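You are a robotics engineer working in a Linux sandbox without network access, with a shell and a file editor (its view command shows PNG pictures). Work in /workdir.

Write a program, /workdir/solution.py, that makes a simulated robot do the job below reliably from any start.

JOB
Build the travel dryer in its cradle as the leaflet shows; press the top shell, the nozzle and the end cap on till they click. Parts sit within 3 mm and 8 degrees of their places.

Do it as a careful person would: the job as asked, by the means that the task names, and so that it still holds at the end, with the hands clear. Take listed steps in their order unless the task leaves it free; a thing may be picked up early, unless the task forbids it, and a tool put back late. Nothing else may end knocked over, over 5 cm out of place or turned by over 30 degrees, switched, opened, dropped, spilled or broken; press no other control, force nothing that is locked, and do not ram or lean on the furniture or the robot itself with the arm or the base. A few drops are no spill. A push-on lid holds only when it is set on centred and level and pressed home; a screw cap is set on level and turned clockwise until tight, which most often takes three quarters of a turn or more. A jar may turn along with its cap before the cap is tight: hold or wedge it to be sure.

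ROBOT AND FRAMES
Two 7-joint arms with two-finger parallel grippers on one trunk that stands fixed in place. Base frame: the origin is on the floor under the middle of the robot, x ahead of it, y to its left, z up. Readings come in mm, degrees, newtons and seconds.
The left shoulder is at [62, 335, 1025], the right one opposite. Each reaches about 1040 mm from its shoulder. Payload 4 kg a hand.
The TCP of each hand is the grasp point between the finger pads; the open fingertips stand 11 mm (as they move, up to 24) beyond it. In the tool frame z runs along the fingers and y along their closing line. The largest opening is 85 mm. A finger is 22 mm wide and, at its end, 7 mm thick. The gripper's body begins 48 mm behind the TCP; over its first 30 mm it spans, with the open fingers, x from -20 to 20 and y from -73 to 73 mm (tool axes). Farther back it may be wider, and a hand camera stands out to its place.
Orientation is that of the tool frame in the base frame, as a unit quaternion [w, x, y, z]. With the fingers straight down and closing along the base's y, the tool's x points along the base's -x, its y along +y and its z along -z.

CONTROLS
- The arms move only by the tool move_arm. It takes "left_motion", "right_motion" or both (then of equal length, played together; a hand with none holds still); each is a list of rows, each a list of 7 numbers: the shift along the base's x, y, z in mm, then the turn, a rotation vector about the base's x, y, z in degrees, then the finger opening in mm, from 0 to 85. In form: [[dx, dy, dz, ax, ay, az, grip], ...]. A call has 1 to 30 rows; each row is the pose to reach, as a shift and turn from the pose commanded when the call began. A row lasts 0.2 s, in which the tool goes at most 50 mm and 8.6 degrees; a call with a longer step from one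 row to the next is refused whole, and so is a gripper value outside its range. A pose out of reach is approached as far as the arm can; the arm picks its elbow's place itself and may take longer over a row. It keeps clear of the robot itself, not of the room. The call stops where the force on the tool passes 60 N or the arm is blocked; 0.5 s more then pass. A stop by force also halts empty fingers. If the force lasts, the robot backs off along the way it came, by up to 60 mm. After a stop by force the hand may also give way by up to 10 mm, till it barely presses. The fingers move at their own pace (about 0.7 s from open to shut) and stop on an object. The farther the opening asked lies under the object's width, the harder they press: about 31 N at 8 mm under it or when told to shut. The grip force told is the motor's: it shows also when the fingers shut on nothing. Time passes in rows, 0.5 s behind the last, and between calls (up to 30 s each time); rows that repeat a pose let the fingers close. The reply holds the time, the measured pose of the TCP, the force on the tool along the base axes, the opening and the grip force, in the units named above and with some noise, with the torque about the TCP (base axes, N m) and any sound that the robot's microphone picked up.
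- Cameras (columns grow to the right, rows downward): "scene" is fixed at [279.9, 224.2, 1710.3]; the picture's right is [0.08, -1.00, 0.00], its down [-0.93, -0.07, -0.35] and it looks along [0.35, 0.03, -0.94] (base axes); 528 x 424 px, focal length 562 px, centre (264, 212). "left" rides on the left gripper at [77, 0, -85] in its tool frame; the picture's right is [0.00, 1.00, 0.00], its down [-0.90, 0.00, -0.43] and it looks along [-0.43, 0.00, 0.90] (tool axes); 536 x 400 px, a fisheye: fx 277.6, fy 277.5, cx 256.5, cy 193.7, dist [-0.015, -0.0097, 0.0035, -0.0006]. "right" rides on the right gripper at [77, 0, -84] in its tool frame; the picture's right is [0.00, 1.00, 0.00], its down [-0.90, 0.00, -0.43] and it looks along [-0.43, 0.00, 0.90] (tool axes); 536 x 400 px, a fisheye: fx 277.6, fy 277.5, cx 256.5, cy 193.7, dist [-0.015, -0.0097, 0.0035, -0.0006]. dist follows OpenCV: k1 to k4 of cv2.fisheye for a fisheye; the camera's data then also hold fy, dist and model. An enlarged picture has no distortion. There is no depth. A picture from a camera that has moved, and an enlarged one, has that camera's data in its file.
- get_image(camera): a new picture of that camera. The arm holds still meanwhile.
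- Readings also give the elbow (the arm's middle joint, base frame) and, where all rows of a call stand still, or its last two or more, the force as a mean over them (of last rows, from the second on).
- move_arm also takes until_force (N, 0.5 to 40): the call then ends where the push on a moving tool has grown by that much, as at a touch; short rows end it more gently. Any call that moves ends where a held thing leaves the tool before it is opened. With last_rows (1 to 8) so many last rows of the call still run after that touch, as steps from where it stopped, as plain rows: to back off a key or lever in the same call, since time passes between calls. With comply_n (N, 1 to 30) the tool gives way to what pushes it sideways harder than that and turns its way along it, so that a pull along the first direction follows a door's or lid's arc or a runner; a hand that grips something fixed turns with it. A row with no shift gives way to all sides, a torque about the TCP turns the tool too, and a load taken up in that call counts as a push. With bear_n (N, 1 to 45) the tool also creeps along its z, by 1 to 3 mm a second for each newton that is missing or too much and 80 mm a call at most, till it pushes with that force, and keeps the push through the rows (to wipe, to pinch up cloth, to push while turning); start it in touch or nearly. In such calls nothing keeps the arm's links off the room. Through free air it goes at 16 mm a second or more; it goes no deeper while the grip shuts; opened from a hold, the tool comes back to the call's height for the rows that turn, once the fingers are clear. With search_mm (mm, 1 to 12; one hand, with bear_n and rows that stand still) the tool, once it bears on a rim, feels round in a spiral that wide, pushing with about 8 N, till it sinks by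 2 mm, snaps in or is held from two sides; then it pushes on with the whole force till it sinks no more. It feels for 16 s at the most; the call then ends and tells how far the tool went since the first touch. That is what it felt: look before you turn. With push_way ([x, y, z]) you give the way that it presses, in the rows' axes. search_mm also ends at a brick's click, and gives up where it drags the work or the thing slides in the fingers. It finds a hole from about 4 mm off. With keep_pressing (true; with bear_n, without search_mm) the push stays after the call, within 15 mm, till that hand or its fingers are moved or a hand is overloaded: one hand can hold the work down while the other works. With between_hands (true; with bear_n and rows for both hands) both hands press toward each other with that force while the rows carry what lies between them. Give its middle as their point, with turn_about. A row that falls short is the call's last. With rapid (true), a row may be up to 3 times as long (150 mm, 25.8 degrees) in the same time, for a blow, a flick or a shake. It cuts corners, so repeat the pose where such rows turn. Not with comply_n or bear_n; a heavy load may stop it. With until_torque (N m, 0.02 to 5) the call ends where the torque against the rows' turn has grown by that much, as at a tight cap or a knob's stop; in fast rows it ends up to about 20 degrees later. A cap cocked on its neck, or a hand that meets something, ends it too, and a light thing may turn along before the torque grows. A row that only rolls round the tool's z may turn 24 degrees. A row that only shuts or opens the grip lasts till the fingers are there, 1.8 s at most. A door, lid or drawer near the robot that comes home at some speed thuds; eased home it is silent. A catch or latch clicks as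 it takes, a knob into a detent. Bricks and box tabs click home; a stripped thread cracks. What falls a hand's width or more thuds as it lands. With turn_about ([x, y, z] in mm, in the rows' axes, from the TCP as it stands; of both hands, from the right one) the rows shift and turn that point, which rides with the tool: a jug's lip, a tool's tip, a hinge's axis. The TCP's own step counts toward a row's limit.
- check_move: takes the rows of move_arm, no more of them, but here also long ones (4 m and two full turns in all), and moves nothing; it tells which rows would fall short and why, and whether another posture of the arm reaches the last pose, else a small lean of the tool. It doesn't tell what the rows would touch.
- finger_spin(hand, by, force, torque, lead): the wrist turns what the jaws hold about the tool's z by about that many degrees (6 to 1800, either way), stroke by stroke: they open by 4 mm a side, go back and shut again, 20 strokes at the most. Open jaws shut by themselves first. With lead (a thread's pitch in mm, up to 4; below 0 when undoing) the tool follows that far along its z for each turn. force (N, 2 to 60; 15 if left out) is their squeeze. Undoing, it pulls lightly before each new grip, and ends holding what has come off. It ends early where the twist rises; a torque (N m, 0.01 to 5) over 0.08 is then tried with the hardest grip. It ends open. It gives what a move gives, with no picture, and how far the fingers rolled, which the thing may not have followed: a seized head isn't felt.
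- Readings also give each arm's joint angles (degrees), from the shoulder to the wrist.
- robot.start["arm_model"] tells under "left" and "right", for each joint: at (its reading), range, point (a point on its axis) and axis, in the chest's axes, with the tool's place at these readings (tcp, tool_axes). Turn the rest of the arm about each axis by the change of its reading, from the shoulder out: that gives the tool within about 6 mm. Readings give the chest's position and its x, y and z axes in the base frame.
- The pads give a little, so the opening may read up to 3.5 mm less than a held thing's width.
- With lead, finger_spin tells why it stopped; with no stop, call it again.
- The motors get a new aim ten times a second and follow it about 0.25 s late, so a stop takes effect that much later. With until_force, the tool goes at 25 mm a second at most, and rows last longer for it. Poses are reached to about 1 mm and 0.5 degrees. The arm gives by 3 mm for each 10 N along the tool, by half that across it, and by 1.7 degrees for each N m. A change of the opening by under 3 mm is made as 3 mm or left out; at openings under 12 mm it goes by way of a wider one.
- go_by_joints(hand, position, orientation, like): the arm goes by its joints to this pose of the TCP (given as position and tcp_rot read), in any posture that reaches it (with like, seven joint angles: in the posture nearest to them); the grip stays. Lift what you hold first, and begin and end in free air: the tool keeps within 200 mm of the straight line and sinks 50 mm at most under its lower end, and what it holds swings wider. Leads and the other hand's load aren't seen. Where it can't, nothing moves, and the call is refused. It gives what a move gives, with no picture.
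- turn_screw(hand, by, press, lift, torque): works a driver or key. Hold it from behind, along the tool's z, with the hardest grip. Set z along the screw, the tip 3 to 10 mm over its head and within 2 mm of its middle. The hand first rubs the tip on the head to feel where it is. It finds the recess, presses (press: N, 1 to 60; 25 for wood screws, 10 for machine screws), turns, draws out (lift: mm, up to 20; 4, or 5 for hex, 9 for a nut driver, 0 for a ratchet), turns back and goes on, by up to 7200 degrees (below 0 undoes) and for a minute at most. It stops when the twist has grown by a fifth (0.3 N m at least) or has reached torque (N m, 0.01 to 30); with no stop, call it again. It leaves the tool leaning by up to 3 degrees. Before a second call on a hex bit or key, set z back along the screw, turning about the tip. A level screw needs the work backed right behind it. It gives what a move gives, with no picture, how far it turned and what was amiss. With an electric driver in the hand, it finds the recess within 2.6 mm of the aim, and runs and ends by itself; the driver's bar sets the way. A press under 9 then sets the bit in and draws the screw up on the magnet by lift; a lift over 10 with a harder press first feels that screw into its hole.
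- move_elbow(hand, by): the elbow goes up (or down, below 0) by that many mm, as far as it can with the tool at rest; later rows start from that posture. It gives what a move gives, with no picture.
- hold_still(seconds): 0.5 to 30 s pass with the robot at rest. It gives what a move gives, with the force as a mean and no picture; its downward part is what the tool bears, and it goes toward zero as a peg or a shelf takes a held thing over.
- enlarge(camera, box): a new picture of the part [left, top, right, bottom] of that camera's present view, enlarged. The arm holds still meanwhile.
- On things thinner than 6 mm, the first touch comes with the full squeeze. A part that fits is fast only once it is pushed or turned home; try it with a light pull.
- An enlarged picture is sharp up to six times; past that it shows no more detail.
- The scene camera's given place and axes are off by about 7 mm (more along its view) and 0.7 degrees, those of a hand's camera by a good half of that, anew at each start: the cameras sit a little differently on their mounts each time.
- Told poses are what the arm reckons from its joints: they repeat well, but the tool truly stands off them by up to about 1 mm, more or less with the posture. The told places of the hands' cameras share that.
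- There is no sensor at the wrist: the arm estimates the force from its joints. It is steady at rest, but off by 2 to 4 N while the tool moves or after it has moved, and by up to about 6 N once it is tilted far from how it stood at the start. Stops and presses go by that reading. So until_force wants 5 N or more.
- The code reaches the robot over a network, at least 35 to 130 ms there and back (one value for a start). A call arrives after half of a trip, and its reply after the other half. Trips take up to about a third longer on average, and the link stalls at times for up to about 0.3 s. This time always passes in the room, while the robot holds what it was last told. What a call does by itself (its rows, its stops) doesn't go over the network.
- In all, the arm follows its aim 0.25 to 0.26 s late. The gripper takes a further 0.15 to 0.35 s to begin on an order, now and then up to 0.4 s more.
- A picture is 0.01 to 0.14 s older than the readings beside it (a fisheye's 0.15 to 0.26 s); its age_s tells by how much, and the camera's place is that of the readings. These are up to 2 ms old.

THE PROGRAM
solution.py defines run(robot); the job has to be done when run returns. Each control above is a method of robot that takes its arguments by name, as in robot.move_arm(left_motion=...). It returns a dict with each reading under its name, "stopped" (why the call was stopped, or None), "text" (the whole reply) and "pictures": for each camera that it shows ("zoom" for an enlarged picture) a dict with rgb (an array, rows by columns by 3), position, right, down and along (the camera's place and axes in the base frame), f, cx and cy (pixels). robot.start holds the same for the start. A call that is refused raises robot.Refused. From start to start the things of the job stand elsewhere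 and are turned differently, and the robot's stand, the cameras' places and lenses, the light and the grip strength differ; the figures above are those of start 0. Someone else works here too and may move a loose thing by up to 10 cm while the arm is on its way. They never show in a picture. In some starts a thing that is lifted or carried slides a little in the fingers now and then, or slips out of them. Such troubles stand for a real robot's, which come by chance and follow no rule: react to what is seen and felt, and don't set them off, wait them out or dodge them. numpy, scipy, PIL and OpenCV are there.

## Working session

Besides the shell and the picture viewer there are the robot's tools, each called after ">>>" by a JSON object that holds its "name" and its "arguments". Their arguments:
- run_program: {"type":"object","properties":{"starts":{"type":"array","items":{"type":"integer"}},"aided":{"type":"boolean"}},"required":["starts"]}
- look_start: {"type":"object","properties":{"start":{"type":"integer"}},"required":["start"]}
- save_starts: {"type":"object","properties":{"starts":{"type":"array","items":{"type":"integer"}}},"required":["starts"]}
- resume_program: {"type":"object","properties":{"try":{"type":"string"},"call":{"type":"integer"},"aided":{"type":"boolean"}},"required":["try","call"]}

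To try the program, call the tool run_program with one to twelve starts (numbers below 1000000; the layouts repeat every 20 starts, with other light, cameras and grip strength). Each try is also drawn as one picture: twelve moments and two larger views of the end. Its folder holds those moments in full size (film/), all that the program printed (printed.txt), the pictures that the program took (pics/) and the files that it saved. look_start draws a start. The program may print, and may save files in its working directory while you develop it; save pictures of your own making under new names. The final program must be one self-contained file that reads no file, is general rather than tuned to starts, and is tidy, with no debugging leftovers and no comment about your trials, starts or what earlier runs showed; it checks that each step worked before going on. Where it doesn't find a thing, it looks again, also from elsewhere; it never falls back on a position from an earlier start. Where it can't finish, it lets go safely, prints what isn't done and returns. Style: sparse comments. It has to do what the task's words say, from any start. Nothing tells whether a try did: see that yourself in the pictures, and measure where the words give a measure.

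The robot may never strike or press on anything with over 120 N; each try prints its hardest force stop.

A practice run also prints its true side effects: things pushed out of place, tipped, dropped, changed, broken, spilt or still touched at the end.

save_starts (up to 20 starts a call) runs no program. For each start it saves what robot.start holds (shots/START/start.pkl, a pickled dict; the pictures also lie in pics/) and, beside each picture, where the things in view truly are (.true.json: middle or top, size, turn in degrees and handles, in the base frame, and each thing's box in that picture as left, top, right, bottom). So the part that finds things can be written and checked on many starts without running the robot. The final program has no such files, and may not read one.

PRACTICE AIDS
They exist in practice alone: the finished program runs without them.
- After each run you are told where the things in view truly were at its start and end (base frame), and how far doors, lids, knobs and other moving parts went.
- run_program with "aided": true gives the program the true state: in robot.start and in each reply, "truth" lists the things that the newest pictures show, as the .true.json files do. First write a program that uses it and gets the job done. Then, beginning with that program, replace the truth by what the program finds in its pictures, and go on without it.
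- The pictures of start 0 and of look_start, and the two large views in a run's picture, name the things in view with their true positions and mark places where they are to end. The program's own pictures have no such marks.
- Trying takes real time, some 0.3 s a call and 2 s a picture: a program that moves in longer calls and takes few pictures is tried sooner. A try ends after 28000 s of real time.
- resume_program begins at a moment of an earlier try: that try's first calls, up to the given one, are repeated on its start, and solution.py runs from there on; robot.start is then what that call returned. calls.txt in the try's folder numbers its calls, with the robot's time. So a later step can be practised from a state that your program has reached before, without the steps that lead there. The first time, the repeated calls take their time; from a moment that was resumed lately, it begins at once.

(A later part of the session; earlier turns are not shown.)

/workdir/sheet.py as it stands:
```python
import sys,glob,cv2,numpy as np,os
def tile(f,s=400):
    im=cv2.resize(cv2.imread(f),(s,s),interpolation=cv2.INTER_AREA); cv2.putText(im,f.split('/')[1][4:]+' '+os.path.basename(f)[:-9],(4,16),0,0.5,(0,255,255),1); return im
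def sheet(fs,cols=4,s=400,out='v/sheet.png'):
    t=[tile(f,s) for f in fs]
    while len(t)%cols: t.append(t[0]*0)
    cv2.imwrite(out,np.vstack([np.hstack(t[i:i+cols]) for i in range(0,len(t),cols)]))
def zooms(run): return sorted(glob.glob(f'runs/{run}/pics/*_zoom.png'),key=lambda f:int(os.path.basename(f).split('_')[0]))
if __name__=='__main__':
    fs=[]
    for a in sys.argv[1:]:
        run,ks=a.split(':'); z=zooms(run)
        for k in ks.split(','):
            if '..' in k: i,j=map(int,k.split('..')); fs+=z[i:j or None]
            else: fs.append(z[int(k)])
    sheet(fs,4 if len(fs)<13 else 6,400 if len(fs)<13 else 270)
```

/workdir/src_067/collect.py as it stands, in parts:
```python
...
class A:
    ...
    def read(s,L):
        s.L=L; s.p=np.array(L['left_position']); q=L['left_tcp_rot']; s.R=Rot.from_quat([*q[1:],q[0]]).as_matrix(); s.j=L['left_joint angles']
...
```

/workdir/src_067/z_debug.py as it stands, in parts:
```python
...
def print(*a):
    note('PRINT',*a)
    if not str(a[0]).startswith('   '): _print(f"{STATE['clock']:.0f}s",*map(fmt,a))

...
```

>>> {"name": "run_program", "arguments": {"starts": [524,525,526,527,528,529,530,531,532,533,534,535]}}

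```text
start 524: the program ran to its end; ended at 420 s after 313 calls; force stops 0; side effects: none; picture: runs/067_start524/film.png
truly, at the start (base frame, mm): heater middle [781.0, 482.0, 760.0], turned 179.0 degrees; fan motor middle [836.0, 578.0, 760.0], turned -118.0 degrees; mouth grille middle [682.0, 470.0, 761.0], turned 0.0 degrees; intake screen middle [682.0, 550.0, 764.0], turned 0.0 degrees; cold shot button middle [683.0, 255.0, 750.0], turned -94.0 degrees; switch block middle [577.0, 178.0, 750.0], turned -156.0 degrees; capacitor middle [613.0, 116.0, 750.0], turned 12.0 degrees; cord inlet middle [559.0, 314.0, 750.0], turned 19.0 degrees; top shell middle [730.0, 148.0, 763.0], turned -90.0 degrees; slim nozzle middle [596.0, 460.0, 766.0], turned 90.0 degrees; end cap middle [595.0, 561.0, 769.0], turned 180.0 degrees; square lotion bottle middle [708.0, -433.0, 779.0], turned -82.0 degrees; little funnel middle [703.0, -366.0, 762.0], turned -90.0 degrees; kit caddy middle [738.0, -571.0, 754.0], turned -90.0 degrees; square spray bottle middle [788.0, -433.0, 779.0], turned -82.0 degrees; square shampoo bottle middle [788.0, -366.0, 779.0], turned -82.0 degrees
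truly, at the end (base frame, mm): heater middle [743.0, 322.0, 786.0], turned -106.0 degrees; fan motor middle [743.0, 368.0, 786.0], turned -98.0 degrees; mouth grille middle [743.0, 290.0, 786.0], turned -3.0 degrees; intake screen middle [743.0, 397.0, 786.0], turned -1.0 degrees; cold shot button middle [700.0, 350.0, 785.0], turned -90.0 degrees; switch block middle [671.0, 351.0, 785.0], turned -91.0 degrees; capacitor middle [641.0, 357.0, 785.0], turned 90.0 degrees; cord inlet middle [618.0, 357.0, 785.0], turned -90.0 degrees; top shell middle [690.0, 343.0, 801.0], turned -90.0 degrees; slim nozzle middle [743.0, 257.0, 786.0], turned 68.0 degrees; end cap middle [743.0, 416.0, 786.0], turned 180.0 degrees; bottom shell middle [690.0, 343.0, 771.0], turned -90.0 degrees; travel dryer leaflet middle [934.0, 325.0, 873.0], turned -91.0 degrees; square lotion bottle middle [708.0, -433.0, 779.0], turned -82.0 degrees

start 525: the program ran to its end; ended at 531 s after 348 calls; force stops 0; side effects: none; picture: runs/067_start525/film.png
truly, at the start (base frame, mm): heater middle [794.0, 542.0, 760.0], turned -171.0 degrees; fan motor middle [784.0, 610.0, 760.0], turned -96.0 degrees; mouth grille middle [682.0, 520.0, 761.0], turned 0.0 degrees; intake screen middle [682.0, 600.0, 764.0], turned 0.0 degrees; cold shot button middle [573.0, 418.0, 750.0], turned -72.0 degrees; switch block middle [604.0, 254.0, 750.0], turned 74.0 degrees; capacitor middle [590.0, 100.0, 750.0], turned 131.0 degrees; cord inlet middle [565.0, 197.0, 750.0], turned 96.0 degrees; top shell middle [734.0, 195.0, 763.0], turned -92.0 degrees; slim nozzle middle [596.0, 510.0, 766.0], turned 90.0 degrees; end cap middle [595.0, 611.0, 769.0], turned 180.0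 degrees; square lotion bottle middle [708.0, -383.0, 779.0], turned -82.0 degrees; little funnel middle [703.0, -316.0, 762.0], turned -90.0 degrees; kit caddy middle [738.0, -521.0, 754.0], turned -90.0 degrees; square spray bottle middle [788.0, -383.0, 779.0], turned -82.0 degrees; square shampoo bottle middle [788.0, -316.0, 779.0], turned -82.0 degrees
truly, at the end (base frame, mm): heater middle [743.0, 372.0, 786.0], turned -85.0 degrees; fan motor middle [743.0, 418.0, 786.0], turned -88.0 degrees; mouth grille middle [743.0, 340.0, 786.0], turned -152.0 degrees; intake screen middle [743.0, 447.0, 786.0], turned -10.0 degrees; cold shot button middle [700.0, 400.0, 785.0], turned -90.0 degrees; switch block middle [671.0, 400.0, 785.0], turned -90.0 degrees; capacitor middle [642.0, 407.0, 785.0], turned 90.0 degrees; cord inlet middle [618.0, 407.0, 785.0], turned -90.0 degrees; top shell middle [690.0, 392.0, 801.0], turned -90.0 degrees; slim nozzle middle [744.0, 306.0, 786.0], turned 2.0 degrees; end cap middle [743.0, 466.0, 786.0], turned 179.0 degrees; bottom shell middle [690.0, 392.0, 771.0], turned -90.0 degrees; travel dryer leaflet middle [935.0, 395.0, 873.0], turned -90.0 degrees; new fan middle [668.0, 47.0, 752.0], turned -90.0 degrees

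start 526: the program ran to its end; ended at 440 s after 336 calls; force stops 0; side effects: none; picture: runs/067_start526/film.png
truly, at the start (base frame, mm): heater middle [776.0, 420.0, 760.0], turned -174.0 degrees; fan motor middle [789.0, 495.0, 760.0], turned -135.0 degrees; mouth grille middle [682.0, 420.0, 761.0], turned 0.0 degrees; intake screen middle [682.0, 500.0, 764.0], turned 0.0 degrees; cold shot button middle [562.0, 160.0, 750.0], turned 40.0 degrees; switch block middle [552.0, 91.0, 750.0], turned 113.0 degrees; capacitor middle [604.0, 107.0, 750.0], turned -20.0 degrees; cord inlet middle [605.0, 37.0, 750.0], turned 83.0 degrees; top shell middle [730.0, 98.0, 763.0], turned -90.0 degrees; slim nozzle middle [596.0, 410.0, 766.0], turned 90.0 degrees; end cap middle [595.0, 511.0, 769.0], turned 180.0 degrees; bottom shell middle [690.0, 293.0, 771.0], turned -90.0 degrees; new fan middle [668.0, -53.0, 752.0], turned -90.0 degrees; filter cap middle [728.0, -188.0, 884.0], turned -25.0 degrees; blow-dryer body middle [749.0, -142.0, 813.0], turned -25.0 degrees
truly, at the end (base frame, mm): heater middle [743.0, 271.0, 786.0], turned -92.0 degrees; fan motor middle [743.0, 318.0, 786.0], turned -90.0 degrees; mouth grille middle [743.0, 239.0, 786.0], turned -162.0 degrees; intake screen middle [743.0, 347.0, 786.0], turned -2.0 degrees; cold shot button middle [700.0, 300.0, 785.0], turned -90.0 degrees; switch block middle [671.0, 300.0, 785.0], turned -90.0 degrees; capacitor middle [642.0, 306.0, 785.0], turned -90.0 degrees; cord inlet middle [619.0, 306.0, 785.0], turned -90.0 degrees; top shell middle [690.0, 292.0, 801.0], turned -90.0 degrees; slim nozzle middle [743.0, 206.0, 786.0], turned 171.0 degrees; end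 cap middle [743.0, 366.0, 786.0], turned 179.0 degrees; bottom shell middle [690.0, 292.0, 771.0], turned -90.0 degrees; travel dryer leaflet middle [938.0, 335.0, 873.0], turned -92.0 degrees; little funnel middle [703.0, -416.0, 762.0], turned -90.0 degrees; new fan middle [668.0, -53.0, 752.0], turned -90.0 degrees

start 527: the program ran to its end; ended at 431 s after 327 calls; force stops 0; side effects: none; picture: runs/067_start527/film.png
truly, at the start (base frame, mm): heater middle [775.0, 369.0, 760.0], turned 169.0 degrees; fan motor middle [752.0, 446.0, 760.0], turned -117.0 degrees; mouth grille middle [682.0, 370.0, 761.0], turned 0.0 degrees; intake screen middle [682.0, 450.0, 764.0], turned 0.0 degrees; cold shot button middle [543.0, 254.0, 750.0], turned 90.0 degrees; switch block middle [567.0, 71.0, 750.0], turned -127.0 degrees; capacitor middle [576.0, 282.0, 750.0], turned 67.0 degrees; cord inlet middle [614.0, -78.0, 750.0], turned 40.0 degrees; top shell middle [703.0, 73.0, 759.0], turned -92.0 degrees; slim nozzle middle [596.0, 360.0, 766.0], turned 90.0 degrees; end cap middle [595.0, 461.0, 769.0], turned 180.0 degrees; little funnel middle [703.0, -466.0, 762.0], turned -90.0 degrees; square lotion bottle middle [708.0, -533.0, 779.0], turned -82.0 degrees; filter cap middle [728.0, -238.0, 884.0], turned -25.0 degrees; lint basket middle [728.0, -238.0, 883.0], turned -90.0 degrees; square shampoo bottle middle [788.0, -466.0, 779.0], turned -82.0 degrees
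truly, at the end (base frame, mm): heater middle [743.0, 221.0, 786.0], turned -90.0 degrees; fan motor middle [743.0, 268.0, 786.0], turned -90.0 degrees; mouth grille middle [743.0, 189.0, 786.0], turned 0.0 degrees; intake screen middle [743.0, 297.0, 786.0], turned 2.0 degrees; cold shot button middle [700.0, 251.0, 785.0], turned -90.0 degrees; switch block middle [671.0, 250.0, 785.0], turned -91.0 degrees; capacitor middle [642.0, 256.0, 785.0], turned 90.0 degrees; cord inlet middle [619.0, 257.0, 785.0], turned -90.0 degrees; top shell middle [690.0, 243.0, 801.0], turned -90.0 degrees; slim nozzle middle [743.0, 156.0, 786.0], turned -179.0 degrees; end cap middle [743.0, 316.0, 786.0], turned 178.0 degrees; bottom shell middle [690.0, 243.0, 771.0], turned -90.0 degrees; travel dryer leaflet middle [935.0, 245.0, 873.0], turned -90.0 degrees; filter cap middle [728.0, -238.0, 884.0], turned -25.0 degrees; lint basket middle [728.0, -238.0, 883.0], turned -90.0 degrees; new fan middle [668.0, -103.0, 752.0], turned -90.0 degrees

start 528: the program ran to its end; ended at 473 s after 352 calls; force stops 0; side effects: none; picture: runs/067_start528/film.png
truly, at the start (base frame, mm): heater middle [764.0, 365.0, 760.0], turned 162.0 degrees; fan motor middle [776.0, 487.0, 760.0], turned -103.0 degrees; mouth grille middle [682.0, 370.0, 761.0], turned 0.0 degrees; intake screen middle [682.0, 450.0, 764.0], turned 0.0 degrees; cold shot button middle [811.0, 300.0, 750.0], turned 79.0 degrees; switch block middle [687.0, 408.0, 750.0], turned 50.0 degrees; capacitor middle [540.0, 218.0, 750.0], turned -166.0 degrees; cord inlet middle [575.0, -1.0, 750.0], turned -68.0 degrees; top shell middle [706.0, 38.0, 763.0], turned -97.0 degrees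; slim nozzle middle [596.0, 360.0, 766.0], turned 90.0 degrees; end cap middle [595.0, 461.0, 769.0], turned 180.0 degrees
truly, at the end (base frame, mm): fan motor middle [743.0, 268.0, 786.0], turned -87.0 degrees; mouth grille middle [743.0, 189.0, 786.0], turned 0.0 degrees; intake screen middle [743.0, 297.0, 786.0], turned -9.0 degrees; cold shot button middle [700.0, 250.0, 785.0], turned -90.0 degrees; switch block middle [672.0, 250.0, 785.0], turned -90.0 degrees; capacitor middle [642.0, 256.0, 785.0], turned -90.0 degrees; cord inlet middle [618.0, 256.0, 785.0], turned -90.0 degrees; top shell middle [690.0, 242.0, 801.0], turned -90.0 degrees; slim nozzle middle [743.0, 156.0, 785.0], turned 174.0 degrees; end cap middle [743.0, 316.0, 786.0], turned 179.0 degrees; bottom shell middle [690.0, 242.0, 771.0], turned -90.0 degrees; travel dryer leaflet middle [938.0, 205.0, 873.0], turned -89.0 degrees; filter cap middle [728.0, -238.0, 884.0], turned -25.0 degrees; new fan middle [668.0, -103.0, 752.0], turned -90.0 degrees

start 529: the program ran to its end; ended at 422 s after 316 calls; force stops 0; side effects: none; picture: runs/067_start529/film.png
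truly, at the start (base frame, mm): heater middle [787.0, 416.0, 760.0], turned 163.0 degrees; fan motor middle [775.0, 529.0, 760.0], turned -91.0 degrees; mouth grille middle [682.0, 420.0, 761.0], turned 0.0 degrees; intake screen middle [682.0, 500.0, 764.0], turned 0.0 degrees; cold shot button middle [560.0, 63.0, 750.0], turned -164.0 degrees; switch block middle [566.0, 343.0, 750.0], turned 122.0 degrees; capacitor middle [743.0, -5.0, 750.0], turned -83.0 degrees; cord inlet middle [608.0, 88.0, 750.0], turned 162.0 degrees; top shell middle [730.0, 98.0, 763.0], turned -90.0 degrees; slim nozzle middle [596.0, 410.0, 766.0], turned 90.0 degrees; end cap middle [595.0, 511.0, 769.0], turned 180.0 degrees; bottom shell middle [690.0, 293.0, 771.0], turned -90.0 degrees; filter cap middle [728.0, -188.0, 884.0], turned -25.0 degrees; lint basket middle [728.0, -188.0, 883.0], turned -90.0 degrees; new fan middle [668.0, -53.0, 752.0], turned -90.0 degrees
truly, at the end (base frame, mm): heater middle [744.0, 272.0, 786.0], turned -95.0 degrees; fan motor middle [743.0, 318.0, 786.0], turned -96.0 degrees; mouth grille middle [743.0, 239.0, 786.0], turned -1.0 degrees; intake screen middle [743.0, 347.0, 786.0], turned -2.0 degrees; cold shot button middle [700.0, 300.0, 785.0], turned -90.0 degrees; switch block middle [671.0, 299.0, 785.0], turned -90.0 degrees; capacitor middle [642.0, 306.0, 785.0], turned -90.0 degrees; cord inlet middle [619.0, 306.0, 785.0], turned -90.0 degrees; top shell middle [690.0, 292.0, 801.0], turned -90.0 degrees; slim nozzle middle [743.0, 206.0, 786.0], turned -173.0 degrees; end cap middle [743.0, 366.0, 786.0], turned 179.0 degrees; bottom shell middle [690.0, 292.0, 771.0], turned -90.0 degrees; travel dryer leaflet middle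 [933.0, 294.0, 873.0], turned -91.0 degrees; little funnel middle [703.0, -416.0, 762.0], turned -90.0 degrees; new fan middle [668.0, -53.0, 752.0], turned -90.0 degrees

start 530: the program ran to its end; ended at 600 s after 432 calls; force stops 0; side effects: none; picture: runs/067_start530/film.png
truly, at the start (base frame, mm): heater middle [784.0, 428.0, 760.0], turned 177.0 degrees; fan motor middle [770.0, 512.0, 760.0], turned -116.0 degrees; mouth grille middle [682.0, 420.0, 761.0], turned 0.0 degrees; intake screen middle [682.0, 500.0, 764.0], turned 0.0 degrees; cold shot button middle [698.0, 464.0, 750.0], turned -133.0 degrees; switch block middle [554.0, 259.0, 750.0], turned 174.0 degrees; capacitor middle [596.0, 185.0, 750.0], turned 82.0 degrees; cord inlet middle [584.0, -27.0, 750.0], turned 93.0 degrees; top shell middle [723.0, 79.0, 763.0], turned -86.0 degrees; slim nozzle middle [596.0, 410.0, 766.0], turned 90.0 degrees; end cap middle [595.0, 511.0, 769.0], turned 180.0 degrees; square lotion bottle middle [708.0, -483.0, 779.0], turned -82.0 degrees; little funnel middle [703.0, -416.0, 762.0], turned -90.0 degrees; square spray bottle middle [788.0, -483.0, 779.0], turned -82.0 degrees; square shampoo bottle middle [788.0, -416.0, 779.0], turned -82.0 degrees; filter cap middle [728.0, -188.0, 884.0], turned -25.0 degrees
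truly, at the end (base frame, mm): heater middle [743.0, 271.0, 786.0], turned -102.0 degrees; fan motor middle [743.0, 318.0, 786.0], turned -98.0 degrees; mouth grille middle [743.0, 240.0, 786.0], turned 0.0 degrees; intake screen middle [743.0, 347.0, 785.0], turned 0.0 degrees; cold shot button middle [700.0, 301.0, 785.0], turned -89.0 degrees; switch block middle [671.0, 299.0, 785.0], turned -90.0 degrees; capacitor middle [641.0, 306.0, 785.0], turned 90.0 degrees; cord inlet middle [618.0, 306.0, 785.0], turned -89.0 degrees; top shell middle [690.0, 292.0, 801.0], turned -90.0 degrees; slim nozzle middle [743.0, 206.0, 785.0], turned 171.0 degrees; end cap middle [743.0, 366.0, 786.0], turned 178.0 degrees; bottom shell middle [690.0, 292.0, 771.0], turned -90.0 degrees; travel dryer leaflet middle [941.0, 284.0, 873.0], turned -91.0 degrees; new fan middle [668.0, -53.0, 752.0], turned -90.0 degrees; little funnel middle [703.0, -416.0, 762.0], turned -90.0 degrees
cold shot button: it slipped from the fingers; trying again
fan motor: it slipped from the fingers; trying again

start 531: the program ran to its end; ended at 498 s after 366 calls; force stops 0; side effects: none; picture: runs/067_start531/film.png
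truly, at the start (base frame, mm): heater middle [791.0, 440.0, 760.0], turned 154.0 degrees; fan motor middle [754.0, 515.0, 760.0], turned -95.0 degrees; mouth grille middle [682.0, 420.0, 761.0], turned 0.0 degrees; intake screen middle [682.0, 500.0, 764.0], turned 0.0 degrees; cold shot button middle [608.0, 114.0, 750.0], turned 62.0 degrees; switch block middle [589.0, 179.0, 750.0], turned -169.0 degrees; capacitor middle [572.0, 332.0, 750.0], turned -86.0 degrees; cord inlet middle [577.0, 58.0, 750.0], turned 46.0 degrees; top shell middle [733.0, 107.0, 761.0], turned -4.0 degrees; slim nozzle middle [596.0, 410.0, 766.0], turned 90.0 degrees; end cap middle [595.0, 511.0, 769.0], turned 180.0 degrees; new fan middle [668.0, -53.0, 752.0], turned -90.0 degrees; filter cap middle [728.0, -188.0, 884.0], turned -25.0 degrees; bottom shell middle [690.0, 293.0, 771.0], turned -90.0 degrees
truly, at the end (base frame, mm): heater middle [743.0, 272.0, 786.0], turned -116.0 degrees; fan motor middle [743.0, 318.0, 786.0], turned -88.0 degrees; intake screen middle [743.0, 347.0, 786.0], turned -5.0 degrees; cold shot button middle [700.0, 301.0, 785.0], turned -90.0 degrees; switch block middle [672.0, 300.0, 785.0], turned -90.0 degrees; capacitor middle [642.0, 306.0, 785.0], turned -90.0 degrees; cord inlet middle [619.0, 306.0, 785.0], turned -90.0 degrees; top shell middle [690.0, 292.0, 801.0], turned -90.0 degrees; slim nozzle middle [743.0, 207.0, 786.0], turned 178.0 degrees; end cap middle [743.0, 366.0, 786.0], turned 179.0 degrees; bottom shell middle [690.0, 292.0, 771.0], turned -90.0 degrees; travel dryer leaflet middle [943.0, 302.0, 873.0], turned -89.0 degrees; little funnel middle [703.0, -416.0, 762.0], turned -90.0 degrees

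start 532: the program ran to its end; ended at 620 s after 449 calls; force stops 0; side effects: none; picture: runs/067_start532/film.png
truly, at the start (base frame, mm): heater middle [796.0, 409.0, 760.0], turned -176.0 degrees; fan motor middle [760.0, 506.0, 760.0], turned -97.0 degrees; mouth grille middle [682.0, 420.0, 761.0], turned 0.0 degrees; intake screen middle [682.0, 500.0, 764.0], turned 0.0 degrees; cold shot button middle [554.0, 236.0, 750.0], turned 66.0 degrees; switch block middle [578.0, 84.0, 750.0], turned 167.0 degrees; capacitor middle [684.0, -3.0, 750.0], turned -129.0 degrees; cord inlet middle [739.0, -22.0, 750.0], turned -161.0 degrees; top shell middle [730.0, 98.0, 763.0], turned -90.0 degrees; slim nozzle middle [596.0, 410.0, 766.0], turned 90.0 degrees; end cap middle [595.0, 511.0, 769.0], turned 180.0 degrees; bottom shell middle [690.0, 293.0, 771.0], turned -90.0 degrees
truly, at the end (base frame, mm): heater middle [743.0, 272.0, 786.0], turned -176.0 degrees; fan motor middle [743.0, 318.0, 786.0], turned -180.0 degrees; mouth grille middle [743.0, 240.0, 786.0], turned 0.0 degrees; intake screen middle [743.0, 348.0, 786.0], turned 0.0 degrees; cold shot button middle [700.0, 300.0, 785.0], turned -90.0 degrees; switch block middle [671.0, 300.0, 785.0], turned -90.0 degrees; capacitor middle [642.0, 307.0, 785.0], turned -88.0 degrees; cord inlet middle [618.0, 307.0, 785.0], turned -89.0 degrees; top shell middle [690.0, 293.0, 801.0], turned -90.0 degrees; slim nozzle middle [743.0, 207.0, 786.0], turned 113.0 degrees; end cap middle [743.0, 366.0, 786.0], turned 180.0 degrees; bottom shell middle [690.0, 293.0, 771.0], turned -90.0 degrees; travel dryer leaflet middle [941.0, 305.0, 873.0], turned -90.0 degrees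; new fan middle [668.0, -53.0, 752.0], turned -90.0 degrees; little funnel middle [703.0, -416.0, 762.0], turned -90.0 degrees
intake screen: it slipped from the fingers; trying again
fan motor: it slipped from the fingers; trying again

start 533: the program ran to its end; ended at 443 s after 315 calls; force stops 0; side effects: none; picture: runs/067_start533/film.png
truly, at the start (base frame, mm): heater middle [780.0, 356.0, 760.0], turned -177.0 degrees; fan motor middle [772.0, 461.0, 760.0], turned -101.0 degrees; mouth grille middle [682.0, 370.0, 761.0], turned 0.0 degrees; intake screen middle [682.0, 450.0, 764.0], turned 0.0 degrees; cold shot button middle [564.0, 286.0, 750.0], turned -124.0 degrees; switch block middle [588.0, 77.0, 750.0], turned -46.0 degrees; capacitor middle [569.0, 196.0, 750.0], turned 32.0 degrees; cord inlet middle [618.0, -59.0, 750.0], turned -25.0 degrees; top shell middle [711.0, 70.0, 763.0], turned -89.0 degrees; slim nozzle middle [596.0, 360.0, 766.0], turned 90.0 degrees; end cap middle [595.0, 461.0, 769.0], turned 180.0 degrees
truly, at the end (base frame, mm): heater middle [744.0, 221.0, 786.0], turned -84.0 degrees; fan motor middle [743.0, 268.0, 786.0], turned -94.0 degrees; mouth grille middle [743.0, 190.0, 786.0], turned 0.0 degrees; intake screen middle [743.0, 297.0, 786.0], turned 0.0 degrees; cold shot button middle [700.0, 249.0, 785.0], turned -90.0 degrees; switch block middle [671.0, 250.0, 785.0], turned -89.0 degrees; capacitor middle [642.0, 256.0, 785.0], turned 90.0 degrees; cord inlet middle [619.0, 256.0, 785.0], turned -89.0 degrees; top shell middle [690.0, 242.0, 801.0], turned -90.0 degrees; slim nozzle middle [743.0, 156.0, 785.0], turned 20.0 degrees; end cap middle [743.0, 316.0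, 786.0], turned 179.0 degrees; bottom shell middle [690.0, 242.0, 771.0], turned -90.0 degrees; travel dryer leaflet middle [937.0, 230.0, 873.0], turned -93.0 degrees; filter cap middle [728.0, -238.0, 884.0], turned -25.0 degrees; new fan middle [668.0, -103.0, 752.0], turned -90.0 degrees

start 534: the program ran to its end; ended at 396 s after 303 calls; force stops 0; side effects: none; picture: runs/067_start534/film.png
truly, at the start (base frame, mm): heater middle [747.0, 439.0, 760.0], turned -173.0 degrees; fan motor middle [767.0, 526.0, 760.0], turned -134.0 degrees; mouth grille middle [682.0, 420.0, 761.0], turned 0.0 degrees; intake screen middle [682.0, 500.0, 764.0], turned 0.0 degrees; cold shot button middle [553.0, 35.0, 750.0], turned -74.0 degrees; switch block middle [554.0, 231.0, 750.0], turned -173.0 degrees; capacitor middle [801.0, 278.0, 750.0], turned -8.0 degrees; cord inlet middle [600.0, -56.0, 750.0], turned -142.0 degrees; top shell middle [730.0, 102.0, 763.0], turned -94.0 degrees; slim nozzle middle [596.0, 410.0, 766.0], turned 90.0 degrees; end cap middle [595.0, 511.0, 769.0], turned 180.0 degrees; bottom shell middle [690.0, 293.0, 771.0], turned -90.0 degrees; filter cap middle [728.0, -188.0, 884.0], turned -25.0 degrees
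truly, at the end (base frame, mm): heater middle [743.0, 271.0, 786.0], turned -86.0 degrees; fan motor middle [744.0, 318.0, 786.0], turned -85.0 degrees; mouth grille middle [743.0, 239.0, 786.0], turned -1.0 degrees; intake screen middle [743.0, 346.0, 786.0], turned -19.0 degrees; cold shot button middle [700.0, 300.0, 785.0], turned -90.0 degrees; switch block middle [671.0, 300.0, 785.0], turned -90.0 degrees; cord inlet middle [618.0, 306.0, 785.0], turned -90.0 degrees; top shell middle [690.0, 292.0, 801.0], turned -90.0 degrees; slim nozzle middle [743.0, 206.0, 786.0], turned 179.0 degrees; end cap middle [743.0, 366.0, 786.0], turned 179.0 degrees; bottom shell middle [690.0, 292.0, 771.0], turned -90.0 degrees; travel dryer leaflet middle [935.0, 295.0, 873.0], turned -90.0 degrees; little funnel middle [703.0, -416.0, 762.0], turned -90.0 degrees; new fan middle [668.0, -53.0, 752.0], turned -90.0 degrees

start 535: the program ran to its end; ended at 402 s after 296 calls; force stops 0; side effects: none; picture: runs/067_start535/film.png
truly, at the start (base frame, mm): heater middle [777.0, 378.0, 760.0], turned -153.0 degrees; fan motor middle [794.0, 458.0, 760.0], turned -81.0 degrees; mouth grille middle [682.0, 370.0, 761.0], turned 0.0 degrees; intake screen middle [682.0, 450.0, 764.0], turned 0.0 degrees; cold shot button middle [569.0, 157.0, 750.0], turned -120.0 degrees; switch block middle [568.0, 42.0, 750.0], turned -56.0 degrees; capacitor middle [690.0, 486.0, 750.0], turned -138.0 degrees; cord inlet middle [544.0, 105.0, 750.0], turned -178.0 degrees; top shell middle [715.0, 43.0, 763.0], turned -96.0 degrees; slim nozzle middle [596.0, 360.0, 766.0], turned 90.0 degrees; end cap middle [595.0, 461.0, 769.0], turned 180.0 degrees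; bottom shell middle [690.0, 243.0, 771.0], turned -90.0 degrees; new fan middle [668.0, -103.0, 752.0], turned -90.0 degrees
truly, at the end (base frame, mm): heater middle [743.0, 221.0, 786.0], turned -88.0 degrees; fan motor middle [743.0, 268.0, 786.0], turned -94.0 degrees; mouth grille middle [743.0, 189.0, 786.0], turned -4.0 degrees; intake screen middle [743.0, 296.0, 785.0], turned -34.0 degrees; cold shot button middle [700.0, 250.0, 785.0], turned -90.0 degrees; switch block middle [671.0, 250.0, 785.0], turned -90.0 degrees; capacitor middle [641.0, 257.0, 785.0], turned -90.0 degrees; cord inlet middle [618.0, 257.0, 785.0], turned -90.0 degrees; top shell middle [690.0, 242.0, 801.0], turned -90.0 degrees; slim nozzle middle [743.0, 156.0, 787.0], turned -14.0 degrees; end cap middle [743.0, 316.0, 786.0], turned 175.0 degrees; bottom shell middle [690.0, 242.0, 771.0], turned -90.0 degrees; travel dryer leaflet middle [935.0, 205.0, 873.0], turned -89.0 degrees; filter cap middle [728.0, -238.0, 884.0], turned -25.0 degrees; new fan middle [668.0, -103.0, 752.0], turned -90.0 degrees
```

```bash
cd /workdir; for d in runs/067_*; do echo "$d: $(tr '\n' '|' < $d/printed.txt)"; done; ls runs/067_start524 runs/067_start524/film; python3 - <<'EOF'
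exec(open('/workdir/sheet.py').read().split("if __name__")[0])
import json
fs=[]
for r in '528','531','534':
    z=zooms('067_start'+r); print(r,len(z),[os.path.basename(f)[:3] for f in z[-16:]])
    fs+=z[-14:-10]
sheet(fs,4,400)
EOF
```

```text
runs/067_start524: 
runs/067_start525: 
runs/067_start526: 
runs/067_start527: 
runs/067_start528: 
runs/067_start529: 
runs/067_start530: cold shot button: it slipped from the fingers; trying again|fan motor: it slipped from the fingers; trying again|
runs/067_start531: 
runs/067_start532: intake screen: it slipped from the fingers; trying again|fan motor: it slipped from the fingers; trying again|
runs/067_start533: 
runs/067_start534: 
runs/067_start535: 
runs/067_start524:
calls.txt
film
film.png
pics
printed.txt
solution.py

runs/067_start524/film:
00_0s.png
01_23s.png
02_70s.png
03_88s.png
04_113s.png
05_134s.png
06_170s.png
07_201s.png
08_248s.png
09_294s.png
10_367s.png
11_420s.png
528 52 ['247', '254', '259', '267', '271', '279', '284', '290', '294', '301', '332', '340', '344', '363', '370', '373']
531 53 ['263', '268', '276', '280', '287', '293', '298', '305', '309', '319', '351', '356', '360', '380', '387', '391']
534 48 ['183', '189', '207', '215', '219', '225', '230', '236', '239', '252', '283', '289', '293', '314', '320', '323']
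```

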